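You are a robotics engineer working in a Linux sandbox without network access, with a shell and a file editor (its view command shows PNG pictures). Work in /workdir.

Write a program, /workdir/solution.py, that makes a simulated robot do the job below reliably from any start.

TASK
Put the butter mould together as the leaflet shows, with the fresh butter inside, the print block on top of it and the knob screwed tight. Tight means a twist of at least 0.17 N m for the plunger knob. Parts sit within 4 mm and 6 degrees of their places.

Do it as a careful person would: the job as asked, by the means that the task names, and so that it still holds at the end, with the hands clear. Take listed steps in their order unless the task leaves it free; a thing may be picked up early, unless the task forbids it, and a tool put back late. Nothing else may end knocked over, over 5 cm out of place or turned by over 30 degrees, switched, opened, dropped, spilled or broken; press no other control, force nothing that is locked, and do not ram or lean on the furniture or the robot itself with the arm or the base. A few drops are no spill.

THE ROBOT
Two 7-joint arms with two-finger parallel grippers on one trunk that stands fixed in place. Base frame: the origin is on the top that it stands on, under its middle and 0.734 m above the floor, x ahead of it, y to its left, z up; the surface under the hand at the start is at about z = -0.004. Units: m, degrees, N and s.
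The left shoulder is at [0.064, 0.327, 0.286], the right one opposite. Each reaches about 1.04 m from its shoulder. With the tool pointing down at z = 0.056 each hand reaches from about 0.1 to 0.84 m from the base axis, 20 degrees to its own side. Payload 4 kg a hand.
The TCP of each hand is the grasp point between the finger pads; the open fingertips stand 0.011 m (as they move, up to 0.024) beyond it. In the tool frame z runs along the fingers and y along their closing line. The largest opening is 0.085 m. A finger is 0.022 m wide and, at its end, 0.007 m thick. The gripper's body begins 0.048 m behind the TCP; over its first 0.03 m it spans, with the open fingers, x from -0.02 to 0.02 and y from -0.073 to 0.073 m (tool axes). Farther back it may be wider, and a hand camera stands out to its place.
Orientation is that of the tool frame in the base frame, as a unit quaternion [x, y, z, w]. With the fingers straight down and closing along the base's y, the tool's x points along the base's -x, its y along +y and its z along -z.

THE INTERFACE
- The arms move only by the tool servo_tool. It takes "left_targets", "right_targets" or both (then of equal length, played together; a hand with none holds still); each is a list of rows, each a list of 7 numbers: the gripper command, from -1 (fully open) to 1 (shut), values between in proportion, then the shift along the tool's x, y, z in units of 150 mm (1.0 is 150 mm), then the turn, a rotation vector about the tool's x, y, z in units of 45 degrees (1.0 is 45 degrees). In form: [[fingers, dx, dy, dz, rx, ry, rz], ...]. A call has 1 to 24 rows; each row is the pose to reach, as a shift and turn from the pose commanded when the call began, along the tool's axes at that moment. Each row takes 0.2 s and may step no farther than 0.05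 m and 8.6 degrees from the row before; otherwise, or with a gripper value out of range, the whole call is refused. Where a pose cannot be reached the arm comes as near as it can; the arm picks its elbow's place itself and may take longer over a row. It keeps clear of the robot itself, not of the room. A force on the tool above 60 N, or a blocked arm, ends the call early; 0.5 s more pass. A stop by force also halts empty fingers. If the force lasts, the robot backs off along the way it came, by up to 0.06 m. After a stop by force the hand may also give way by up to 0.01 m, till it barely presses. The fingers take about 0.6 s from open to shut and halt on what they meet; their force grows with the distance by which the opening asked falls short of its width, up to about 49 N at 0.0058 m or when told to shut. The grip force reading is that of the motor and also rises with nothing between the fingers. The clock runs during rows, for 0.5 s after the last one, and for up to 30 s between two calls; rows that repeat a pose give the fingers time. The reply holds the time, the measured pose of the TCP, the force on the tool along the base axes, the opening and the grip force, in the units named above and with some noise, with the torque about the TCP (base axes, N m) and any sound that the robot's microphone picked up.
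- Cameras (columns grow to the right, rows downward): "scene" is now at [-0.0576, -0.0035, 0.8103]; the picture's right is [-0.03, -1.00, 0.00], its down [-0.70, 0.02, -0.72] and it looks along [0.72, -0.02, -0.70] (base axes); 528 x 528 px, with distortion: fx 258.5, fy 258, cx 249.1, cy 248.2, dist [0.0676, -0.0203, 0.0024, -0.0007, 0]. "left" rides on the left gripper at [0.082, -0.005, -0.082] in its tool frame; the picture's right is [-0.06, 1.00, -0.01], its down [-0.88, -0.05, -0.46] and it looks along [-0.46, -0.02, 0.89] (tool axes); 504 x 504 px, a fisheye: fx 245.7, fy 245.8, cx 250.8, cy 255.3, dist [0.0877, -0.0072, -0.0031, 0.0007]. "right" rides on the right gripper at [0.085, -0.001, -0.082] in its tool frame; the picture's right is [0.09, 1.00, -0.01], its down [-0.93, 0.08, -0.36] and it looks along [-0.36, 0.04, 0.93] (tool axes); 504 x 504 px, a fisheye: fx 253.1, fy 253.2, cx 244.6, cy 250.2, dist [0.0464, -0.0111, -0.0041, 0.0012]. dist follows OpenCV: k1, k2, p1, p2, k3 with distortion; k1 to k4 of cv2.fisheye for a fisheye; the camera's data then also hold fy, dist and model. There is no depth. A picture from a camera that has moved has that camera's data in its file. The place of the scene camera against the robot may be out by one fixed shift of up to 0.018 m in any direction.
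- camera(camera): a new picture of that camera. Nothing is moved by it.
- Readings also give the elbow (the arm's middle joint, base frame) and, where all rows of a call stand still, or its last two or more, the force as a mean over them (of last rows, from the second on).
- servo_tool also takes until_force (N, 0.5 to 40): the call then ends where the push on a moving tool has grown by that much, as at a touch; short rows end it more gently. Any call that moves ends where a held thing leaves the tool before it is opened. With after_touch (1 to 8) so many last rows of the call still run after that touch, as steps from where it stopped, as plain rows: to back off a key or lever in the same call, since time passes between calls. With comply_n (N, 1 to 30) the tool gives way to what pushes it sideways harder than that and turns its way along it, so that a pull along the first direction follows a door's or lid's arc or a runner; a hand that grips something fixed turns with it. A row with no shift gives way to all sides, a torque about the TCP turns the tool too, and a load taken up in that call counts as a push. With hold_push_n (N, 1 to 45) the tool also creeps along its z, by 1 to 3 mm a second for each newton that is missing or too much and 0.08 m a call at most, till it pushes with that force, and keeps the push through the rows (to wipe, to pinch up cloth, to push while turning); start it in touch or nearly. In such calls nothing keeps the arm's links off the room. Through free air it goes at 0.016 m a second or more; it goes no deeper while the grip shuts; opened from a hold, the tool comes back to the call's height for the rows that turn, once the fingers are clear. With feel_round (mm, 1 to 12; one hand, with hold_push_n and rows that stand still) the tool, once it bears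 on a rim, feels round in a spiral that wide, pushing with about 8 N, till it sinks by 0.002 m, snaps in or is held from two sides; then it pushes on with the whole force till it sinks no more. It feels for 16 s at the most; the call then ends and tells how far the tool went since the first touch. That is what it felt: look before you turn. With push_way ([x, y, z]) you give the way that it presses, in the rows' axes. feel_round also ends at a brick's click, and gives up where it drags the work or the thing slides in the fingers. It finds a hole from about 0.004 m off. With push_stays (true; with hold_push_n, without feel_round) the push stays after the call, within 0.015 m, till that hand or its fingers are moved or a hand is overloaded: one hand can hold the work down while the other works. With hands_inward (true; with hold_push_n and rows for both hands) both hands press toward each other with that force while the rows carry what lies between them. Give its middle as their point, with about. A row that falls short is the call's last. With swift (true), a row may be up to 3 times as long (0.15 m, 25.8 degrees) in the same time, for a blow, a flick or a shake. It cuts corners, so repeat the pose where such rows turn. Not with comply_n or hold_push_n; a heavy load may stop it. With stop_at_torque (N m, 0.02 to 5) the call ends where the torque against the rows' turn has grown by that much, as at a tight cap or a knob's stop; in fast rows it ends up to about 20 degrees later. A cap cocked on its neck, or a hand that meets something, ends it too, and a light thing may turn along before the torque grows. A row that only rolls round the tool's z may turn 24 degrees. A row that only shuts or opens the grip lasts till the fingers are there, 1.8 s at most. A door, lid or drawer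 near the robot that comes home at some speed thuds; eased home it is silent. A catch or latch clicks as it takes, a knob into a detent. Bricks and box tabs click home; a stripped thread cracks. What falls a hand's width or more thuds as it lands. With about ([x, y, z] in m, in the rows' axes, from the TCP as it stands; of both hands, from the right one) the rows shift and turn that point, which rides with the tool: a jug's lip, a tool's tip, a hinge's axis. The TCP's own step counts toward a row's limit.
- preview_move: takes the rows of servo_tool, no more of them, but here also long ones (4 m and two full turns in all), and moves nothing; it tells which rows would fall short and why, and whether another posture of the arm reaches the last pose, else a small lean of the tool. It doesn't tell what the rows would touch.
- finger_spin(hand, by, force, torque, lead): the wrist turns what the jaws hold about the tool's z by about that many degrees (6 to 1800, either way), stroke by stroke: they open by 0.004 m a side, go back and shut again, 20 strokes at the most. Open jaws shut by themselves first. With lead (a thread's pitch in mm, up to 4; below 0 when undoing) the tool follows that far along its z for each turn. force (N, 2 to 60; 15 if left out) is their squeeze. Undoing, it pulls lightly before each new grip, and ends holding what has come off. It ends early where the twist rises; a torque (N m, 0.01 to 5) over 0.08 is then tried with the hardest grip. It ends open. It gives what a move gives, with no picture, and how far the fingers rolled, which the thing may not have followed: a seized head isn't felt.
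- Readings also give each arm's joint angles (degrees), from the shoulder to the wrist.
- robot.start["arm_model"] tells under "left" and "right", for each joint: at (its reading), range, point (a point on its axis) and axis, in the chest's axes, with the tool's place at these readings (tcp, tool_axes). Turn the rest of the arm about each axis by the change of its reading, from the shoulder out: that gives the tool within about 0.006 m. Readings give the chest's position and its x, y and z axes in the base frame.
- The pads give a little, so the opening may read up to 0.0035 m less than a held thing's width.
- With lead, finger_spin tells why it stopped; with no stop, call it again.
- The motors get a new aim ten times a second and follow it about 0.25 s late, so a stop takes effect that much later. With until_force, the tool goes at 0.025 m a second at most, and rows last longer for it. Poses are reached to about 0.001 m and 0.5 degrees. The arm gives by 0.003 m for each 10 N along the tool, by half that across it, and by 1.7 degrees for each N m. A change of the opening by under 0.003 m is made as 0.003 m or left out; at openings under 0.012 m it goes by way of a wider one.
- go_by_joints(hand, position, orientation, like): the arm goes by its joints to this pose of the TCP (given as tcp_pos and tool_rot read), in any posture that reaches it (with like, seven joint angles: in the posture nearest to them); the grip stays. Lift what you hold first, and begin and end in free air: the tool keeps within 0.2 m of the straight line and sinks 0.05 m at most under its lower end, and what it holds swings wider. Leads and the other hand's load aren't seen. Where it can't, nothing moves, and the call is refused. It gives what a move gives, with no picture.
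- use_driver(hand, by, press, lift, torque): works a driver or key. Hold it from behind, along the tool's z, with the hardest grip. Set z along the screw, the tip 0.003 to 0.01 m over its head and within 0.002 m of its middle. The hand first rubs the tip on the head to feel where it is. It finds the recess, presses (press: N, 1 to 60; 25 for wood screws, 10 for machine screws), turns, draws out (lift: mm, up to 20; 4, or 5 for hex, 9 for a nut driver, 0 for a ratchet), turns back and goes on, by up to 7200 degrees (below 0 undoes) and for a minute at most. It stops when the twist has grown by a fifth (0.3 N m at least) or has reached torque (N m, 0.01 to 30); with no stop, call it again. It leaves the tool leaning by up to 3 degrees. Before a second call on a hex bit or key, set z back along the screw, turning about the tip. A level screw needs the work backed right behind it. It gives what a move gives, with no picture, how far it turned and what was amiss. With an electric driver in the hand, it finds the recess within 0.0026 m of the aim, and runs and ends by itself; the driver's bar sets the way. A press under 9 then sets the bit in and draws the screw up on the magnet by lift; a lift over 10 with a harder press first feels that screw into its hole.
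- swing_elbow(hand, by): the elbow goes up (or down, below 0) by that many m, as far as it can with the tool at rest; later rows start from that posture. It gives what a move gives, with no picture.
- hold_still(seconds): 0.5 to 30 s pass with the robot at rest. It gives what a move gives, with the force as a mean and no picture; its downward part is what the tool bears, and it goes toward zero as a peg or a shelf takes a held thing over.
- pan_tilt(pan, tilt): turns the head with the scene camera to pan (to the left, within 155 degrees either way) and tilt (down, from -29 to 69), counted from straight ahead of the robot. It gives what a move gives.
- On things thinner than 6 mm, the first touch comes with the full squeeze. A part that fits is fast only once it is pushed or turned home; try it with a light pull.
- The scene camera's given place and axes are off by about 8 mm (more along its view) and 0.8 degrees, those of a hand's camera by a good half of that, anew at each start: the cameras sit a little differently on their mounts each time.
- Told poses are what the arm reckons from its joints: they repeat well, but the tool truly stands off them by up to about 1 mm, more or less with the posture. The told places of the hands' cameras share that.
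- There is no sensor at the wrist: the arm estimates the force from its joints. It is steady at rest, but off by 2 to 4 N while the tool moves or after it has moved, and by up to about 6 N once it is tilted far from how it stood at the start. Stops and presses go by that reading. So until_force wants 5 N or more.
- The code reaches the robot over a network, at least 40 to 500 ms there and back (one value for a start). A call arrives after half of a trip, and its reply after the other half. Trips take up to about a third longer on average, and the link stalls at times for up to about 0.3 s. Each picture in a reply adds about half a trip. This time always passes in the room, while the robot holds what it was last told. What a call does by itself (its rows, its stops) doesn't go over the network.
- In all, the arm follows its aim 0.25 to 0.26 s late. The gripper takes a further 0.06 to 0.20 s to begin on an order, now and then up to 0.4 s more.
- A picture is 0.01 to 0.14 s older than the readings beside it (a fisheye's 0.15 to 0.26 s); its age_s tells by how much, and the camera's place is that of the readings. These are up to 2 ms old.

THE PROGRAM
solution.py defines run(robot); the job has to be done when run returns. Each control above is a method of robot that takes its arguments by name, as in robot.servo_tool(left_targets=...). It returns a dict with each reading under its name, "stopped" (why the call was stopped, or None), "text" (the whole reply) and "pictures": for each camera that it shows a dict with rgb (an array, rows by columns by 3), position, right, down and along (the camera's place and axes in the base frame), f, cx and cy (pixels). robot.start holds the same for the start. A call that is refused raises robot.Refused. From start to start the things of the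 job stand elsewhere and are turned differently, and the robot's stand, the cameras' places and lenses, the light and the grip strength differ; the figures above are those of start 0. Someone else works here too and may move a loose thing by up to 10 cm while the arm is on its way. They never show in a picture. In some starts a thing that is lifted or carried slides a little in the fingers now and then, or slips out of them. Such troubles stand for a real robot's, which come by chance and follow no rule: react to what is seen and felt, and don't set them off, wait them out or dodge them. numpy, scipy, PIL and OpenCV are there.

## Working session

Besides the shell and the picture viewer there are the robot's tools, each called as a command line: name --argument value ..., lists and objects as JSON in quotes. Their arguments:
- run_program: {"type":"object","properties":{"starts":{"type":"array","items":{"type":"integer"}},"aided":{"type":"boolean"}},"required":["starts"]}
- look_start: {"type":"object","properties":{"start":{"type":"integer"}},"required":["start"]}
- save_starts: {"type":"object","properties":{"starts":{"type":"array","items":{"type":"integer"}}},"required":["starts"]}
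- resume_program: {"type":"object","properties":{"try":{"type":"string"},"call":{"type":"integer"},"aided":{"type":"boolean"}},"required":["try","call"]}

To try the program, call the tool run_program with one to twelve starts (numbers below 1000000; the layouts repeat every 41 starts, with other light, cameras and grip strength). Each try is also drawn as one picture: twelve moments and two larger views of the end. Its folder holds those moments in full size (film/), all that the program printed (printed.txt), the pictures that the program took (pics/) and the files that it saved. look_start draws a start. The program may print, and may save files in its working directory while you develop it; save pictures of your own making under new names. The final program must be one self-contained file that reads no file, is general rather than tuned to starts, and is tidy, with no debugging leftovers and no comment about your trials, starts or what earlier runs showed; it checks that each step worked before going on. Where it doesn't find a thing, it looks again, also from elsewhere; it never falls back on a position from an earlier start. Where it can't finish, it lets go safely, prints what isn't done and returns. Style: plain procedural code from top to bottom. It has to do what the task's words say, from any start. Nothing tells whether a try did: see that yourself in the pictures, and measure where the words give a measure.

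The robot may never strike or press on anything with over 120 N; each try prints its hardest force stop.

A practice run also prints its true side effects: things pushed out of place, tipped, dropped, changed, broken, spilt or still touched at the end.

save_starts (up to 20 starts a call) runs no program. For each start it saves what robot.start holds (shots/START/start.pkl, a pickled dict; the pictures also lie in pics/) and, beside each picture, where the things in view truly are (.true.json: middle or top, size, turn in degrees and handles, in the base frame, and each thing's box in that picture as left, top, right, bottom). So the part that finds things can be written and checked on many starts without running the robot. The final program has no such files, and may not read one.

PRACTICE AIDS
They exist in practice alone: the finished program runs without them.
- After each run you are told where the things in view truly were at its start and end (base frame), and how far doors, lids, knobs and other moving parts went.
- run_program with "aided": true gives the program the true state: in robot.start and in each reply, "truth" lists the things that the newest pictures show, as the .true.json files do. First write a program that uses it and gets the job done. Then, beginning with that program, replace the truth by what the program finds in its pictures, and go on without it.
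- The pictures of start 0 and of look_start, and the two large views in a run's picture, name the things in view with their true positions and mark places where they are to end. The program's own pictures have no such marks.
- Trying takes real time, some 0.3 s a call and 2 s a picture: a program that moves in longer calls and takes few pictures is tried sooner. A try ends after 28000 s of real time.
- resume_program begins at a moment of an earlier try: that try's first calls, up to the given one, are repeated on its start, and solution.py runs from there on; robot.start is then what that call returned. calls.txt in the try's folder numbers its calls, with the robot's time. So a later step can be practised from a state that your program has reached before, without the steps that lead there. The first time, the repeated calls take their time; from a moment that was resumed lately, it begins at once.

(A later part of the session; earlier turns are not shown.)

run_program --starts '[12,29,4,10,1,3,6,7,8,11,13,14]' --aided true

```text
start 12: the program ran to its end; ended at 1287 s after 451 calls; force stops 0; side effects: none; picture: runs/015_start12/film.png
truly, at the start (base frame, m): mould base middle [0.478, -0.038, 0.023], turned 94.0 degrees; long mould side middle [0.456, -0.302, 0.041], turned 94.0 degrees; short mould end middle [0.553, -0.228, 0.035], turned 96.0 degrees; yoke middle [0.593, -0.288, 0.023], turned 49.0 degrees; long mould side middle [0.424, 0.22, 0.041], turned 94.0 degrees; short mould end middle [0.529, 0.159, 0.035], turned -86.0 degrees; yoke middle [0.497, 0.306, 0.023], turned 119.0 degrees; block of fresh butter middle [0.63, 0.014, 0.028], turned 91.0 degrees; print block middle [0.679, -0.217, 0.028], turned 96.0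 degrees; plunger knob middle [0.592, 0.141, 0.027], turned -2.0 degrees; butter mould leaflet middle [0.231, -0.078, 0.13], turned 98.0 degrees; black work board middle [0.536, -0.035, 0.009], turned 94.0 degrees
truly, at the end (base frame, m): mould base middle [0.478, -0.038, 0.023], turned 94.0 degrees; long mould side middle [0.456, -0.302, 0.041], turned 94.0 degrees; short mould end middle [0.553, -0.228, 0.035], turned 96.0 degrees; yoke middle [0.593, -0.288, 0.023], turned 49.0 degrees; long mould side middle [0.424, 0.22, 0.041], turned 94.0 degrees; short mould end middle [0.529, 0.159, 0.035], turned -86.0 degrees; yoke middle [0.497, 0.306, 0.023], turned 119.0 degrees; block of fresh butter middle [0.63, 0.014, 0.028], turned 91.0 degrees; print block middle [0.679, -0.217, 0.028], turned 96.0 degrees; plunger knob middle [0.592, 0.141, 0.027], turned -2.0 degrees
a end is not to be found
a end is not to be found
a end is not to be found
a end is not to be found
a end is not to be found
a end is not to be found
a end is not to be found
a end is not to be found
a end is not to be found
a end is not to be found
a end is not to be found
a end is not to be found
a end is not to be found
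a end is not to be found
a end is not to be found
not done: [('side', 0, -33, 18, 0), ('side', 0, 33, 18, 180), ('end', -55, 0, 30, 90), ('end', 55, 0, 30, 90), ('yoke', -75, 0, 61, 90), ('yoke', 75, 0, 61, 90), ('butter', 0, 0, 30, 0), ('print block', 0, 0, 70, 0), ('knob', 0, 0, 98, 0)]
cpu 90 calls 451

start 29: the program ran to its end; ended at 1176 s after 451 calls; force stops 0; side effects: none; picture: runs/015_start29/film.png
truly, at the start (base frame, m): mould base middle [0.418, 0.052, 0.02], turned 51.0 degrees; long mould side middle [0.219, -0.13, 0.038], turned 51.0 degrees; short mould end middle [0.343, -0.142, 0.032], turned 51.0 degrees; yoke middle [0.304, -0.189, 0.02], turned -94.0 degrees; long mould side middle [0.557, 0.285, 0.038], turned 51.0 degrees; short mould end middle [0.594, 0.166, 0.032], turned -129.0 degrees; yoke middle [0.73, 0.232, 0.02], turned -44.0 degrees; block of fresh butter middle [0.42, -0.219, 0.025], turned 146.0 degrees; print block middle [0.68, 0.043, 0.025], turned -145.0 degrees; plunger knob middle [0.511, 0.308, 0.023], turned -137.0 degrees; butter mould leaflet middle [0.234, 0.233, 0.126], turned 48.0 degrees; black work board middle [0.465, 0.015, 0.005], turned 51.0 degrees
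truly, at the end (base frame, m): mould base middle [0.418, 0.052, 0.02], turned 51.0 degrees; long mould side middle [0.219, -0.13, 0.038], turned 51.0 degrees; short mould end middle [0.343, -0.142, 0.032], turned 51.0 degrees; yoke middle [0.304, -0.189, 0.02], turned -94.0 degrees; long mould side middle [0.557, 0.285, 0.038], turned 51.0 degrees; short mould end middle [0.594, 0.166, 0.032], turned -129.0 degrees; yoke middle [0.73, 0.232, 0.02], turned -44.0 degrees; block of fresh butter middle [0.42, -0.219, 0.025], turned 146.0 degrees; print block middle [0.68, 0.043, 0.025], turned -145.0 degrees; plunger knob middle [0.511, 0.308, 0.023], turned -137.0 degrees; butter mould leaflet middle [0.234, 0.233, 0.126], turned 48.0 degrees
a end is not to be found
a end is not to be found
a end is not to be found
a end is not to be found
a end is not to be found
a end is not to be found
a end is not to be found
a end is not to be found
a end is not to be found
a end is not to be found
a end is not to be found
a end is not to be found
a end is not to be found
a end is not to be found
a end is not to be found
not done: [('side', 0, -33, 18, 0), ('side', 0, 33, 18, 180), ('end', -55, 0, 30, 90), ('end', 55, 0, 30, 90), ('yoke', -75, 0, 61, 90), ('yoke', 75, 0, 61, 90), ('butter', 0, 0, 30, 0), ('print block', 0, 0, 70, 0), ('knob', 0, 0, 98, 0)]
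cpu 89 calls 451

start 4: the program ran to its end; ended at 487 s after 202 calls; force stops 0; side effects: none; picture: runs/015_start4/film.png
truly, at the start (base frame, m): mould base middle [0.478, 0.053, 0.022], turned 41.0 degrees; long mould side middle [0.255, -0.091, 0.039], turned 41.0 degrees; short mould end middle [0.373, -0.123, 0.033], turned 41.0 degrees; yoke middle [0.281, -0.145, 0.022], turned 164.0 degrees; long mould side middle [0.65, 0.257, 0.039], turned 41.0 degrees; short mould end middle [0.666, 0.135, 0.033], turned -139.0 degrees; yoke middle [0.704, 0.205, 0.022], turned 117.0 degrees; block of fresh butter middle [0.431, -0.19, 0.026], turned 129.0 degrees; print block middle [0.62, -0.002, 0.026], turned -46.0 degrees; plunger knob middle [0.822, 0.039, 0.013], turned 17.0 degrees; black work board middle [0.516, 0.01, 0.007], turned 41.0 degrees; butter mould leaflet middle [0.277, 0.193, 0.128], turned 42.0 degrees
truly, at the end (base frame, m): mould base middle [0.478, 0.053, 0.022], turned 41.0 degrees; long mould side middle [0.499, 0.029, 0.057], turned 41.0 degrees; short mould end middle [0.373, -0.123, 0.033], turned 41.0 degrees; yoke middle [0.281, -0.145, 0.022], turned 164.0 degrees; long mould side middle [0.456, 0.077, 0.057], turned -139.0 degrees; short mould end middle [0.666, 0.135, 0.033], turned -139.0 degrees; yoke middle [0.704, 0.205, 0.022], turned 117.0 degrees; block of fresh butter middle [0.431, -0.19, 0.026], turned 129.0 degrees; print block middle [0.62, -0.002, 0.026], turned -46.0 degrees; plunger knob middle [0.822, 0.039, 0.013], turned 17.0 degrees; butter mould leaflet middle [0.277, 0.193, 0.128], turned 42.0 degrees
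a end is not to be found
a end is not to be found
no hand can take the end
no hand can take the end
no hand can take the end
no hand can take the end
no hand can take the end
no hand can take the end
no hand can take the end
no hand can take the end
no hand can take the end
no hand can take the end
no hand can take the end
not done: [('end', -55, 0, 30, 90), ('end', 55, 0, 30, 90), ('yoke', -75, 0, 61, 90), ('yoke', 75, 0, 61, 90), ('butter', 0, 0, 30, 0), ('print block', 0, 0, 70, 0), ('knob', 0, 0, 98, 0)]
cpu 304 calls 202

start 10: the program ran to its end; ended at 1171 s after 452 calls; force stops 0; side effects: none; picture: runs/015_start10/film.png
truly, at the start (base frame, m): mould base middle [0.439, 0.022, 0.019], turned 43.0 degrees; long mould side middle [0.226, -0.122, 0.036], turned 43.0 degrees; short mould end middle [0.342, -0.151, 0.03], turned 43.0 degrees; yoke middle [0.488, -0.154, 0.019], turned 118.0 degrees; long mould side middle [0.602, 0.223, 0.036], turned -138.0 degrees; short mould end middle [0.62, 0.105, 0.03], turned -137.0 degrees; yoke middle [0.736, 0.193, 0.019], turned 94.0 degrees; block of fresh butter middle [0.343, -0.305, 0.023], turned -142.0 degrees; print block middle [0.606, -0.034, 0.023], turned 81.0 degrees; plunger knob middle [0.666, 0.053, 0.022], turned 177.0 degrees; butter mould leaflet middle [0.28, 0.224, 0.126], turned 47.0 degrees; black work board middle [0.478, -0.019, 0.004], turned 43.0 degrees
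truly, at the end (base frame, m): mould base middle [0.439, 0.022, 0.019], turned 43.0 degrees; long mould side middle [0.226, -0.122, 0.036], turned 43.0 degrees; short mould end middle [0.342, -0.151, 0.03], turned 43.0 degrees; yoke middle [0.488, -0.154, 0.019], turned 118.0 degrees; long mould side middle [0.602, 0.223, 0.036], turned -138.0 degrees; short mould end middle [0.62, 0.105, 0.03], turned -137.0 degrees; yoke middle [0.736, 0.193, 0.019], turned 94.0 degrees; block of fresh butter middle [0.343, -0.305, 0.023], turned -142.0 degrees; print block middle [0.606, -0.034, 0.023], turned 81.0 degrees; plunger knob middle [0.666, 0.053, 0.022], turned 177.0 degrees; butter mould leaflet middle [0.28, 0.224, 0.126], turned 47.0 degrees
a end is not to be found
a end is not to be found
a end is not to be found
a end is not to be found
a end is not to be found
a end is not to be found
a end is not to be found
a end is not to be found
a end is not to be found
a end is not to be found
a end is not to be found
a end is not to be found
a end is not to be found
a end is not to be found
a end is not to be found
not done: [('side', 0, -33, 18, 0), ('side', 0, 33, 18, 180), ('end', -55, 0, 30, 90), ('end', 55, 0, 30, 90), ('yoke', -75, 0, 61, 90), ('yoke', 75, 0, 61, 90), ('butter', 0, 0, 30, 0), ('print block', 0, 0, 70, 0), ('knob', 0, 0, 98, 0)]
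cpu 84 calls 452

start 1: the program ran to its end; ended at 1436 s after 489 calls; force stops 0; side effects: none; picture: runs/015_start1/film.png
truly, at the start (base frame, m): mould base middle [0.472, -0.028, 0.018], turned 92.0 degrees; long mould side middle [0.442, -0.289, 0.035], turned 92.0 degrees; short mould end middle [0.541, -0.219, 0.029], turned 92.0 degrees; yoke middle [0.627, -0.242, 0.018], turned 91.0 degrees; long mould side middle [0.425, 0.231, 0.035], turned 92.0 degrees; short mould end middle [0.55, 0.151, 0.029], turned -79.0 degrees; yoke middle [0.542, 0.271, 0.018], turned -143.0 degrees; block of fresh butter middle [0.615, -0.329, 0.023], turned 135.0 degrees; print block middle [0.677, 0.012, 0.023], turned -50.0 degrees; plunger knob middle [0.593, 0.198, 0.021], turned 18.0 degrees; black work board middle [0.53, -0.026, 0.003], turned 92.0 degrees; butter mould leaflet middle [0.221, 0.037, 0.124], turned 88.0 degrees
truly, at the end (base frame, m): mould base middle [0.472, -0.028, 0.018], turned 92.0 degrees; long mould side middle [0.44, -0.029, 0.053], turned -88.0 degrees; short mould end middle [0.541, -0.219, 0.029], turned 92.0 degrees; yoke middle [0.627, -0.242, 0.018], turned 91.0 degrees; long mould side middle [0.504, -0.027, 0.053], turned 92.0 degrees; short mould end middle [0.55, 0.151, 0.029], turned -79.0 degrees; yoke middle [0.542, 0.271, 0.018], turned -143.0 degrees; block of fresh butter middle [0.615, -0.329, 0.023], turned 135.0 degrees; print block middle [0.677, 0.012, 0.023], turned -50.0 degrees; plunger knob middle [0.593, 0.198, 0.021], turned 18.0 degrees
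a end is not to be found
a end is not to be found
the end is not where it was
a end is not to be found
a end is not to be found
a end is not to be found
a end is not to be found
the end is not where it was
a end is not to be found
a end is not to be found
a end is not to be found
a end is not to be found
a end is not to be found
not done: [('end', -55, 0, 30, 90), ('end', 55, 0, 30, 90), ('yoke', -75, 0, 61, 90), ('yoke', 75, 0, 61, 90), ('butter', 0, 0, 30, 0), ('print block', 0, 0, 70, 0), ('knob', 0, 0, 98, 0)]
cpu 87 calls 489

start 3: the program ran to its end; ended at 1105 s after 452 calls; force stops 0; side effects: none; picture: runs/015_start3/film.png
truly, at the start (base frame, m): mould base middle [0.425, 0.04, 0.026], turned 45.0 degrees; long mould side middle [0.214, -0.115, 0.043], turned 45.0 degrees; short mould end middle [0.333, -0.139, 0.037], turned 45.0 degrees; yoke middle [0.177, -0.05, 0.021], turned 49.0 degrees; long mould side middle [0.582, 0.25, 0.043], turned 45.0 degrees; short mould end middle [0.606, 0.131, 0.037], turned -135.0 degrees; yoke middle [0.78, 0.216, 0.026], turned -118.0 degrees; block of fresh butter middle [0.363, -0.27, 0.031], turned 59.0 degrees; print block middle [0.559, -0.12, 0.031], turned 33.0 degrees; plunger knob middle [0.593, 0.21, 0.029], turned 42.0 degrees; butter mould leaflet middle [0.307, 0.255, 0.133], turned 47.0 degrees; black work board middle [0.466, -0.001, 0.011], turned 45.0 degrees
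truly, at the end (base frame, m): mould base middle [0.425, 0.04, 0.026], turned 45.0 degrees; long mould side middle [0.214, -0.115, 0.043], turned 45.0 degrees; short mould end middle [0.333, -0.139, 0.037], turned 45.0 degrees; yoke middle [0.177, -0.05, 0.021], turned 49.0 degrees; long mould side middle [0.582, 0.25, 0.043], turned 45.0 degrees; short mould end middle [0.606, 0.131, 0.037], turned -135.0 degrees; yoke middle [0.78, 0.216, 0.026], turned -118.0 degrees; block of fresh butter middle [0.363, -0.27, 0.031], turned 59.0 degrees; print block middle [0.559, -0.12, 0.031], turned 33.0 degrees; plunger knob middle [0.593, 0.21, 0.029], turned 42.0 degrees; butter mould leaflet middle [0.307, 0.255, 0.133], turned 47.0 degrees
a end is not to be found
a end is not to be found
a end is not to be found
a end is not to be found
a end is not to be found
a end is not to be found
a end is not to be found
a end is not to be found
a end is not to be found
a end is not to be found
a end is not to be found
a end is not to be found
a end is not to be found
a end is not to be found
a end is not to be found
not done: [('side', 0, -33, 18, 0), ('side', 0, 33, 18, 180), ('end', -55, 0, 30, 90), ('end', 55, 0, 30, 90), ('yoke', -75, 0, 61, 90), ('yoke', 75, 0, 61, 90), ('butter', 0, 0, 30, 0), ('print block', 0, 0, 70, 0), ('knob', 0, 0, 98, 0)]
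cpu 89 calls 452

start 6: the program ran to its end; ended at 1174 s after 467 calls; force stops 0; side effects: none; picture: runs/015_start6/film.png
truly, at the start (base frame, m): mould base middle [0.449, 0.039, 0.02], turned 41.0 degrees; long mould side middle [0.232, -0.1, 0.037], turned 41.0 degrees; short mould end middle [0.347, -0.131, 0.032], turned 41.0 degrees; yoke middle [0.35, -0.284, 0.02], turned -10.0 degrees; long mould side middle [0.616, 0.234, 0.037], turned 41.0 degrees; short mould end middle [0.631, 0.116, 0.032], turned -141.0 degrees; yoke middle [0.804, 0.141, 0.02], turned 119.0 degrees; block of fresh butter middle [0.669, -0.034, 0.025], turned -164.0 degrees; print block middle [0.485, -0.179, 0.025], turned -8.0 degrees; plunger knob middle [0.611, 0.176, 0.024], turned -74.0 degrees; black work board middle [0.486, -0.004, 0.006], turned 41.0 degrees; butter mould leaflet middle [0.267, 0.218, 0.128], turned 38.0 degrees
truly, at the end (base frame, m): mould base middle [0.449, 0.039, 0.02], turned 41.0 degrees; long mould side middle [0.232, -0.1, 0.037], turned 41.0 degrees; short mould end middle [0.347, -0.131, 0.032], turned 41.0 degrees; yoke middle [0.35, -0.284, 0.02], turned -10.0 degrees; long mould side middle [0.616, 0.234, 0.037], turned 41.0 degrees; short mould end middle [0.631, 0.116, 0.032], turned -141.0 degrees; yoke middle [0.804, 0.141, 0.02], turned 119.0 degrees; block of fresh butter middle [0.669, -0.034, 0.025], turned -164.0 degrees; print block middle [0.485, -0.179, 0.025], turned -8.0 degrees; plunger knob middle [0.611, 0.176, 0.024], turned -74.0 degrees; butter mould leaflet middle [0.267, 0.218, 0.128], turned 38.0 degrees
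a end is not to be found
a end is not to be found
a end is not to be found
a end is not to be found
a end is not to be found
a end is not to be found
a end is not to be found
a end is not to be found
a end is not to be found
a end is not to be found
a end is not to be found
a end is not to be found
a end is not to be found
a end is not to be found
a end is not to be found
not done: [('side', 0, -33, 18, 0), ('side', 0, 33, 18, 180), ('end', -55, 0, 30, 90), ('end', 55, 0, 30, 90), ('yoke', -75, 0, 61, 90), ('yoke', 75, 0, 61, 90), ('butter', 0, 0, 30, 0), ('print block', 0, 0, 70, 0), ('knob', 0, 0, 98, 0)]
cpu 88 calls 467

start 7: the program ran to its end; ended at 1077 s after 452 calls; force stops 0; side effects: none; picture: runs/015_start7/film.png
truly, at the start (base frame, m): mould base middle [0.424, -0.002, 0.022], turned 47.0 degrees; long mould side middle [0.218, -0.167, 0.04], turned 47.0 degrees; short mould end middle [0.338, -0.186, 0.034], turned 47.0 degrees; yoke middle [0.244, -0.284, 0.022], turned 159.0 degrees; long mould side middle [0.573, 0.215, 0.04], turned 47.0 degrees; short mould end middle [0.602, 0.096, 0.034], turned 47.0 degrees; yoke middle [0.651, 0.197, 0.022], turned -1.0 degrees; block of fresh butter middle [0.395, -0.269, 0.027], turned 50.0 degrees; print block middle [0.548, -0.136, 0.027], turned 2.0 degrees; plunger knob middle [0.486, 0.208, 0.026], turned 142.0 degrees; black work board middle [0.466, -0.042, 0.008], turned 47.0 degrees; butter mould leaflet middle [0.242, 0.146, 0.129], turned 47.0 degrees
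truly, at the end (base frame, m): mould base middle [0.424, -0.002, 0.022], turned 47.0 degrees; long mould side middle [0.218, -0.167, 0.04], turned 47.0 degrees; short mould end middle [0.338, -0.186, 0.034], turned 47.0 degrees; yoke middle [0.244, -0.284, 0.022], turned 159.0 degrees; long mould side middle [0.573, 0.215, 0.04], turned 47.0 degrees; short mould end middle [0.602, 0.096, 0.034], turned 47.0 degrees; yoke middle [0.651, 0.197, 0.022], turned -1.0 degrees; block of fresh butter middle [0.395, -0.269, 0.027], turned 50.0 degrees; print block middle [0.548, -0.136, 0.027], turned 2.0 degrees; plunger knob middle [0.486, 0.208, 0.026], turned 142.0 degrees
a end is not to be found
a end is not to be found
a end is not to be found
a end is not to be found
a end is not to be found
a end is not to be found
a end is not to be found
a end is not to be found
a end is not to be found
a end is not to be found
a end is not to be found
a end is not to be found
a end is not to be found
a end is not to be found
a end is not to be found
not done: [('side', 0, -33, 18, 0), ('side', 0, 33, 18, 180), ('end', -55, 0, 30, 90), ('end', 55, 0, 30, 90), ('yoke', -75, 0, 61, 90), ('yoke', 75, 0, 61, 90), ('butter', 0, 0, 30, 0), ('print block', 0, 0, 70, 0), ('knob', 0, 0, 98, 0)]
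cpu 88 calls 452

start 8: the program ran to its end; ended at 1208 s after 524 calls; force stops 0; side effects: none; picture: runs/015_start8/film.png
truly, at the start (base frame, m): mould base middle [0.414, 0.074, 0.025], turned 46.0 degrees; long mould side middle [0.201, -0.092, 0.043], turned 46.0 degrees; short mould end middle [0.324, -0.114, 0.037], turned 46.0 degrees; yoke middle [0.294, -0.278, 0.025], turned -27.0 degrees; long mould side middle [0.557, 0.314, 0.043], turned 51.0 degrees; short mould end middle [0.598, 0.173, 0.037], turned 47.0 degrees; yoke middle [0.722, 0.269, 0.025], turned -88.0 degrees; block of fresh butter middle [0.537, -0.056, 0.03], turned -109.0 degrees; print block middle [0.622, 0.007, 0.03], turned -91.0 degrees; plunger knob middle [0.669, 0.143, 0.028], turned -87.0 degrees; butter mould leaflet middle [0.232, 0.236, 0.131], turned 44.0 degrees
truly, at the end (base frame, m): mould base middle [0.414, 0.074, 0.025], turned 46.0 degrees; long mould side middle [0.438, 0.051, 0.06], turned 46.0 degrees; short mould end middle [0.324, -0.114, 0.037], turned 46.0 degrees; yoke middle [0.294, -0.278, 0.025], turned -27.0 degrees; long mould side middle [0.39, 0.096, 0.06], turned -134.0 degrees; short mould end middle [0.598, 0.173, 0.037], turned 47.0 degrees; yoke middle [0.722, 0.269, 0.025], turned -88.0 degrees; block of fresh butter middle [0.537, -0.056, 0.03], turned -109.0 degrees; print block middle [0.622, 0.007, 0.03], turned -91.0 degrees; plunger knob middle [0.669, 0.143, 0.028], turned -87.0 degrees; butter mould leaflet middle [0.228, 0.24, 0.131], turned 43.0 degrees
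a end is not to be found
a end is not to be found
a end is not to be found
a end is not to be found
a end is not to be found
the side slipped out of the fingers
the end is not where it was
the end is not where it was
a end is not to be found
the end is not where it was
the end is not where it was
a end is not to be found
a end is not to be found
not done: [('end', -55, 0, 30, 90), ('end', 55, 0, 30, 90), ('yoke', -75, 0, 61, 90), ('yoke', 75, 0, 61, 90), ('butter', 0, 0, 30, 0), ('print block', 0, 0, 70, 0), ('knob', 0, 0, 98, 0)]
cpu 92 calls 524

start 11: the program ran to its end; ended at 1117 s after 451 calls; force stops 0; side effects: none; picture: runs/015_start11/film.png
truly, at the start (base frame, m): mould base middle [0.414, 0.066, 0.018], turned 46.0 degrees; long mould side middle [0.211, -0.089, 0.035], turned 46.0 degrees; short mould end middle [0.327, -0.111, 0.029], turned 46.0 degrees; yoke middle [0.273, -0.241, 0.018], turned -25.0 degrees; long mould side middle [0.564, 0.273, 0.035], turned 46.0 degrees; short mould end middle [0.589, 0.158, 0.029], turned -134.0 degrees; yoke middle [0.658, 0.223, 0.018], turned 74.0 degrees; block of fresh butter middle [0.654, 0.071, 0.022], turned -162.0 degrees; print block middle [0.404, -0.225, 0.022], turned 23.0 degrees; plunger knob middle [0.734, 0.115, 0.021], turned 82.0 degrees; butter mould leaflet middle [0.243, 0.233, 0.125], turned 49.0 degrees; black work board middle [0.455, 0.027, 0.004], turned 46.0 degrees
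truly, at the end (base frame, m): mould base middle [0.414, 0.066, 0.018], turned 46.0 degrees; long mould side middle [0.211, -0.089, 0.035], turned 46.0 degrees; short mould end middle [0.327, -0.111, 0.029], turned 46.0 degrees; yoke middle [0.273, -0.241, 0.018], turned -25.0 degrees; long mould side middle [0.564, 0.273, 0.035], turned 46.0 degrees; short mould end middle [0.589, 0.158, 0.029], turned -134.0 degrees; yoke middle [0.658, 0.223, 0.018], turned 74.0 degrees; block of fresh butter middle [0.654, 0.071, 0.022], turned -162.0 degrees; print block middle [0.404, -0.225, 0.022], turned 23.0 degrees; plunger knob middle [0.734, 0.115, 0.021], turned 82.0 degrees; butter mould leaflet middle [0.243, 0.233, 0.125], turned 49.0 degrees
a end is not to be found
a end is not to be found
a end is not to be found
a end is not to be found
a end is not to be found
a end is not to be found
a end is not to be found
a end is not to be found
a end is not to be found
a end is not to be found
a end is not to be found
a end is not to be found
a end is not to be found
a end is not to be found
a end is not to be found
not done: [('side', 0, -33, 18, 0), ('side', 0, 33, 18, 180), ('end', -55, 0, 30, 90), ('end', 55, 0, 30, 90), ('yoke', -75, 0, 61, 90), ('yoke', 75, 0, 61, 90), ('butter', 0, 0, 30, 0), ('print block', 0, 0, 70, 0), ('knob', 0, 0, 98, 0)]
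cpu 91 calls 451

start 13: the program ran to its end; ended at 1053 s after 452 calls; force stops 0; side effects: none; picture: runs/015_start13/film.png
truly, at the start (base frame, m): mould base middle [0.437, 0.035, 0.022], turned 43.0 degrees; long mould side middle [0.22, -0.117, 0.04], turned 43.0 degrees; short mould end middle [0.339, -0.144, 0.034], turned 43.0 degrees; yoke middle [0.382, -0.283, 0.022], turned -54.0 degrees; long mould side middle [0.601, 0.243, 0.04], turned 43.0 degrees; short mould end middle [0.622, 0.122, 0.034], turned -139.0 degrees; yoke middle [0.707, 0.267, 0.022], turned -49.0 degrees; block of fresh butter middle [0.293, -0.213, 0.027], turned -151.0 degrees; print block middle [0.632, -0.039, 0.027], turned 20.0 degrees; plunger knob middle [0.754, 0.054, 0.026], turned 100.0 degrees; black work board middle [0.477, -0.007, 0.008], turned 43.0 degrees; butter mould leaflet middle [0.285, 0.227, 0.129], turned 45.0 degrees
truly, at the end (base frame, m): mould base middle [0.437, 0.035, 0.022], turned 43.0 degrees; long mould side middle [0.22, -0.117, 0.04], turned 43.0 degrees; short mould end middle [0.339, -0.144, 0.034], turned 43.0 degrees; yoke middle [0.382, -0.283, 0.022], turned -54.0 degrees; long mould side middle [0.601, 0.243, 0.04], turned 43.0 degrees; short mould end middle [0.622, 0.122, 0.034], turned -139.0 degrees; yoke middle [0.707, 0.267, 0.022], turned -49.0 degrees; block of fresh butter middle [0.293, -0.213, 0.027], turned -151.0 degrees; print block middle [0.632, -0.039, 0.027], turned 20.0 degrees; plunger knob middle [0.754, 0.054, 0.026], turned 100.0 degrees; butter mould leaflet middle [0.285, 0.227, 0.129], turned 45.0 degrees
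a end is not to be found
a end is not to be found
a end is not to be found
a end is not to be found
a end is not to be found
a end is not to be found
a end is not to be found
a end is not to be found
a end is not to be found
a end is not to be found
a end is not to be found
a end is not to be found
a end is not to be found
a end is not to be found
a end is not to be found
not done: [('side', 0, -33, 18, 0), ('side', 0, 33, 18, 180), ('end', -55, 0, 30, 90), ('end', 55, 0, 30, 90), ('yoke', -75, 0, 61, 90), ('yoke', 75, 0, 61, 90), ('butter', 0, 0, 30, 0), ('print block', 0, 0, 70, 0), ('knob', 0, 0, 98, 0)]
cpu 88 calls 452

start 14: the program ran to its end; ended at 1443 s after 451 calls; force stops 0; side effects: none; picture: runs/015_start14/film.png
truly, at the start (base frame, m): mould base middle [0.488, -0.035, 0.025], turned 85.0 degrees; long mould side middle [0.428, -0.296, 0.043], turned 85.0 degrees; short mould end middle [0.536, -0.236, 0.037], turned 85.0 degrees; yoke middle [0.59, -0.372, 0.025], turned -49.0 degrees; long mould side middle [0.47, 0.233, 0.043], turned 85.0 degrees; short mould end middle [0.557, 0.178, 0.037], turned -85.0 degrees; yoke middle [0.692, 0.26, 0.025], turned -53.0 degrees; block of fresh butter middle [0.637, -0.252, 0.03], turned 82.0 degrees; print block middle [0.632, 0.004, 0.03], turned -90.0 degrees; plunger knob middle [0.62, 0.185, 0.029], turned -101.0 degrees; butter mould leaflet middle [0.242, 0.064, 0.132], turned 81.0 degrees; black work board middle [0.547, -0.039, 0.011], turned 85.0 degrees
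truly, at the end (base frame, m): mould base middle [0.488, -0.035, 0.025], turned 85.0 degrees; long mould side middle [0.428, -0.296, 0.043], turned 85.0 degrees; short mould end middle [0.536, -0.236, 0.037], turned 85.0 degrees; yoke middle [0.59, -0.372, 0.025], turned -49.0 degrees; long mould side middle [0.47, 0.233, 0.043], turned 85.0 degrees; short mould end middle [0.557, 0.178, 0.037], turned -85.0 degrees; yoke middle [0.692, 0.26, 0.025], turned -53.0 degrees; block of fresh butter middle [0.637, -0.252, 0.03], turned 82.0 degrees; print block middle [0.632, 0.004, 0.03], turned -90.0 degrees; plunger knob middle [0.62, 0.185, 0.029], turned -101.0 degrees
a end is not to be found
a end is not to be found
a end is not to be found
a end is not to be found
a end is not to be found
a end is not to be found
a end is not to be found
a end is not to be found
a end is not to be found
a end is not to be found
a end is not to be found
a end is not to be found
a end is not to be found
a end is not to be found
a end is not to be found
not done: [('side', 0, -33, 18, 0), ('side', 0, 33, 18, 180), ('end', -55, 0, 30, 90), ('end', 55, 0, 30, 90), ('yoke', -75, 0, 61, 90), ('yoke', 75, 0, 61, 90), ('butter', 0, 0, 30, 0), ('print block', 0, 0, 70, 0), ('knob', 0, 0, 98, 0)]
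cpu 90 calls 451
```

```bash
cd /workdir && wc -l src/*.py && cat src/a_head.py
```

```text
  216 src/a_head.py
  268 src/b_vision.py
  117 src/c_find.py
  214 src/d_motion.py
  133 src/e_survey.py
  508 src/f_job.py
 1456 total
"""Puts the butter mould together: sides, ends, yokes, butter, print block, knob.

Every part is found and measured by fitting its edges to the hand cameras' pictures.
Poses are 4 x 4 matrices in the base frame; lengths are in metres, shapes in millimetres.
"""
from functools import lru_cache
from itertools import islice, product
from types import SimpleNamespace

import cv2
import numpy as np
from numpy.linalg import inv, norm
from scipy.spatial.transform import Rotation

HANDS = ("right", "left")
OTHER = {"right": "left", "left": "right"}
X, Y, Z = np.eye(3)

job = SimpleNamespace()


# ---------------------------------------------------------------- poses

def shift(x=0.0, y=0.0, z=0.0):
    pose = np.eye(4)
    pose[:3, 3] = x, y, z
    return pose


def twist(step):
    """The pose for a shift and a rotation vector."""
    pose = shift(*step[:3])
    pose[:3, :3] = cv2.Rodrigues(np.array(step[3:6], float))[0]
    return pose


def turn(axis, degrees):
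    return twist([0, 0, 0, *(np.radians(degrees) * axis)])


def about(point, motion):
    """The same motion, made about a point instead of the origin."""
    return shift(*point) @ motion @ shift(*-point)


def moved(pose, points):
    return np.asarray(points) @ pose[:3, :3].T + pose[:3, 3]


def rotation_vector(pose):
    return Rotation.from_matrix(pose[:3, :3]).as_rotvec()


def angle_between(a, b):
    return np.degrees(norm(rotation_vector(inv(a) @ b)))


def heading(vector):
    return np.degrees(np.arctan2(vector[1], vector[0]))


def lean(vector):
    """Degrees between a unit vector and straight up."""
    return np.degrees(np.arccos(np.clip(vector[2], -1, 1)))


# ---------------------------------------------------------------- shapes
# A part's origin is under its middle as it stands; x is its length and y its thickness.

def mirrored(axis, *boxes):
    twins = [list(box) for box in boxes]
    for twin in twins:
        twin[2 * axis:2 * axis + 2] = -twin[2 * axis + 1], -twin[2 * axis]
    return [*boxes, *twins]


def lathed(*rings):
    angles = np.linspace(0, 2 * np.pi, 32, endpoint=False)
    return np.array([(r * np.cos(a), r * np.sin(a), z) for r, z in rings for a in angles])


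def rounded_block(half, radius):
    ways = np.array([way for way in product((0, 0.5, 1), repeat=3) if max(way) == 1])
    corner = np.subtract(half, radius) + radius * ways / norm(ways, axis=1)[:, None]
    return np.vstack([corner * signs for signs in product((-1, 1), repeat=3)]) + half[2] * Z


SHARP = {
    "board": [[-435, 435, -170, 170, -12, 0]],
    "leaflet": [[-210, 210, 0, 3, 0, 297]],
    "base": [[-110, 110, -65, 65, 0, 18], [-90.8, 90.8, -27, 27, 18, 30],
             *mirrored(1, [-90.8, 90.8, 39, 65, 18, 30]), *mirrored(0, [90.8, 110, -65, 65, 18, 30])],
    "side": [[-49.8, 49.8, -5.5, 5.5, 1.8, 66], [-88, 88, -3.5, 3.5, 0, 1.8],
             *mirrored(0, [49.8, 60.3, -5.5, 5.5, 1.8, 12], [49.8, 60.3, -5.5, 1.5, 12, 66],
                       [60.3, 67.3, -5.5, 5.5, 1.8, 66], [67.3, 82.7, -5.5, 5.5, 1.8, 58],
                       [82.7, 90, -5.5, 5.5, 1.8, 66])],
    "end": [[-31, 31, -4.5, 4.5, 2.1, 54], [-29, 29, -2.5, 2.5, 0, 2.1]],
    "yoke": [[-39.4, 39.4, -7, 7, 15, 30], *mirrored(0, [39.4, 52.8, -7, 7, 1.6, 30])],
    "print block": [[-49.4, 49.4, -26.5, 26.5, 2.2, 28]],
}
ROUND = {
    "butter": [rounded_block((48, 25.5, 20), 3.5)],
    "knob": [lathed((17, 20.3), (17, 31.8), (14, 34.7), (6, 36.8)), lathed((11, 0), (11, 24))],
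}
UNSEEN = {
    "board": mirrored(0, [218, 318, 87, 113, 0, 12], [186, 211, -23, 13, 0, 12]),
    "leaflet": [[-210, 210, 3, 60, 0, 290]],
    "print block": [[-3.5, 3.5, -3.5, 3.5, 28, 40]],
    "butter": [[-46.3, 46.3, -23.8, 23.8, 1.7, 38.3]],
    "knob": [[-11.8, 11.8, -11.8, 11.8, 20.5, 32], [-15.5, 15.5, -6, 6, 20.5, 32],
             [-6, 6, -15.5, 15.5, 20.5, 32], [-7.5, 7.5, -7.5, 7.5, 0.2, 35]],
}


def scaled(kind, millimetres):
    return np.array(millimetres, float) * (0.001 if kind == "leaflet" else 0.001 * job.scale)


def solid(kind):
    """Boxes (box, axis, low or high) that fill a part."""
    return scaled(kind, SHARP.get(kind, []) + UNSEEN.get(kind, [])).reshape(-1, 3, 2)


@lru_cache(None)
def nominal_corners(kind):
    if kind in ROUND:
        return np.vstack(ROUND[kind])
    return np.array([corner for box in SHARP[kind] for corner in product(*np.reshape(box, (3, 2)))])


def size(kind):
    return scaled(kind, nominal_corners(kind).max(0) * (2, 2, 1))


def middle(part):
    return moved(part.pose, size(part.kind)[2] / 2 * Z)


def new_part(kind, pose=None):
    return SimpleNamespace(kind=kind, pose=pose, seat=None)


def gap_to_boxes(points, boxes):
    """Each point's distance from the nearest box; below 0 inside one."""
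    beyond = np.maximum(boxes[:, :, 0] - points[:, None], points[:, None] - boxes[:, :, 1])
    return (norm(np.maximum(beyond, 0), axis=2) + np.minimum(beyond.max(2), 0)).min(1)


@lru_cache(None)
def sharp_edges(kind):
    """Short strokes along a part's outer edges, in millimetres.

    A stroke is four points: its two ends, and a point just beside it on each face that meets there.
    """
    boxes = np.reshape(SHARP[kind], (-1, 3, 2)).astype(float)
    spacing = 24 if kind in ("board", "leaflet") else 6
    strokes = []
    for box, axis in product(boxes, range(3)):
        across = [a for a in range(3) if a != axis]
        count = max(1, round(np.ptp(box[axis]) / spacing))
        marks = np.linspace(*box[axis], 4 * count + 1)[1::2].reshape(-1, 2)
        for place, ends in product(product(*box[across]), marks):
            stroke = np.zeros((4, 3))
            stroke[:, across], stroke[:, axis] = place, (*ends, ends.mean(), ends.mean())
            stroke[[2, 3], across] += 0.02 * np.sign(box[across].mean(1) - place)
            around = np.repeat(stroke[:2], 4, axis=0)
            around[:, across] += list(product((-0.1, 0.1), repeat=2)) * 2
            if (gap_to_boxes(around, boxes) < 0).sum() == 2:
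                strokes.append(stroke)
    return np.array(strokes)


def outline(cloud, eye):
    """Strokes along the outline of a convex cloud of points, as seen from eye."""
    rays = cloud - eye
    ahead = rays.mean(0) / norm(rays.mean(0))
    flat = rays @ np.linalg.svd(ahead[None])[2][1:].T / (rays @ ahead)[:, None]
    rim = cloud[cv2.convexHull((1000 * flat).astype(np.float32), returnPoints=False)[:, 0]]
    rim = np.vstack([rim, rim[:1]])
    way = np.r_[0, np.cumsum(norm(np.diff(rim, axis=0), axis=1))]
    marks = np.arange(0.001, way[-1] - 0.001, 0.004)[:, None] + (-0.001, 0.001)
    ends = np.stack([np.interp(marks, way, rim[:, axis]) for axis in range(3)], -1)
    beside = 0.999 * ends.mean(1, keepdims=True) + 0.001 * cloud.mean(0)
    return np.hstack([ends, beside, beside])


def finger_reach(opening):
    """How far the fingertips stand beyond the TCP; they swing forward as they close."""
    return np.sqrt(0.05715 ** 2 - (opening / 2 - 0.0049) ** 2) - 0.0325


def hand_boxes(opening):
    """The fingers, the gripper, the wrist and the camera in the tool frame."""
    tip, half = finger_reach(opening), opening / 2
    fingers = mirrored(1, [-0.011, 0.011, half, half + 0.0075, tip - 0.02, tip],
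                       [-0.011, 0.011, half, half + 0.014, tip - 0.038, tip - 0.02],
                       [-0.019, 0.019, half, half + 0.032, tip - 0.062, tip - 0.038])
    wide = 0.06 + 0.3 * half
    return np.reshape(fingers + [[-0.02, 0.02, -wide, wide, -0.1, tip - 0.06],
                                 [-0.045, 0.045, -0.045, 0.045, -0.33, -0.075],
                                 [0.04, 0.11, -0.025, 0.025, -0.14, -0.092]], (-1, 3, 2))


def hidden(points, eye, pose, boxes):
    """Which points the boxes, placed at pose, hide from eye."""
    back = inv(pose)
    starts = moved(back, points)
    rays = moved(back, eye) - starts + 1e-12
    enter, leave = np.zeros((len(boxes), len(points))), np.ones((len(boxes), len(points)))
    for axis in range(3):
        low = (boxes[:, axis, :1] + 5e-5 - starts[:, axis]) / rays[:, axis]
        high = (boxes[:, axis, 1:] - 5e-5 - starts[:, axis]) / rays[:, axis]
        enter, leave = np.maximum(enter, np.minimum(low, high)), np.minimum(leave, np.maximum(low, high))
    return ((enter < leave) & (leave < 1)).any(0)
```

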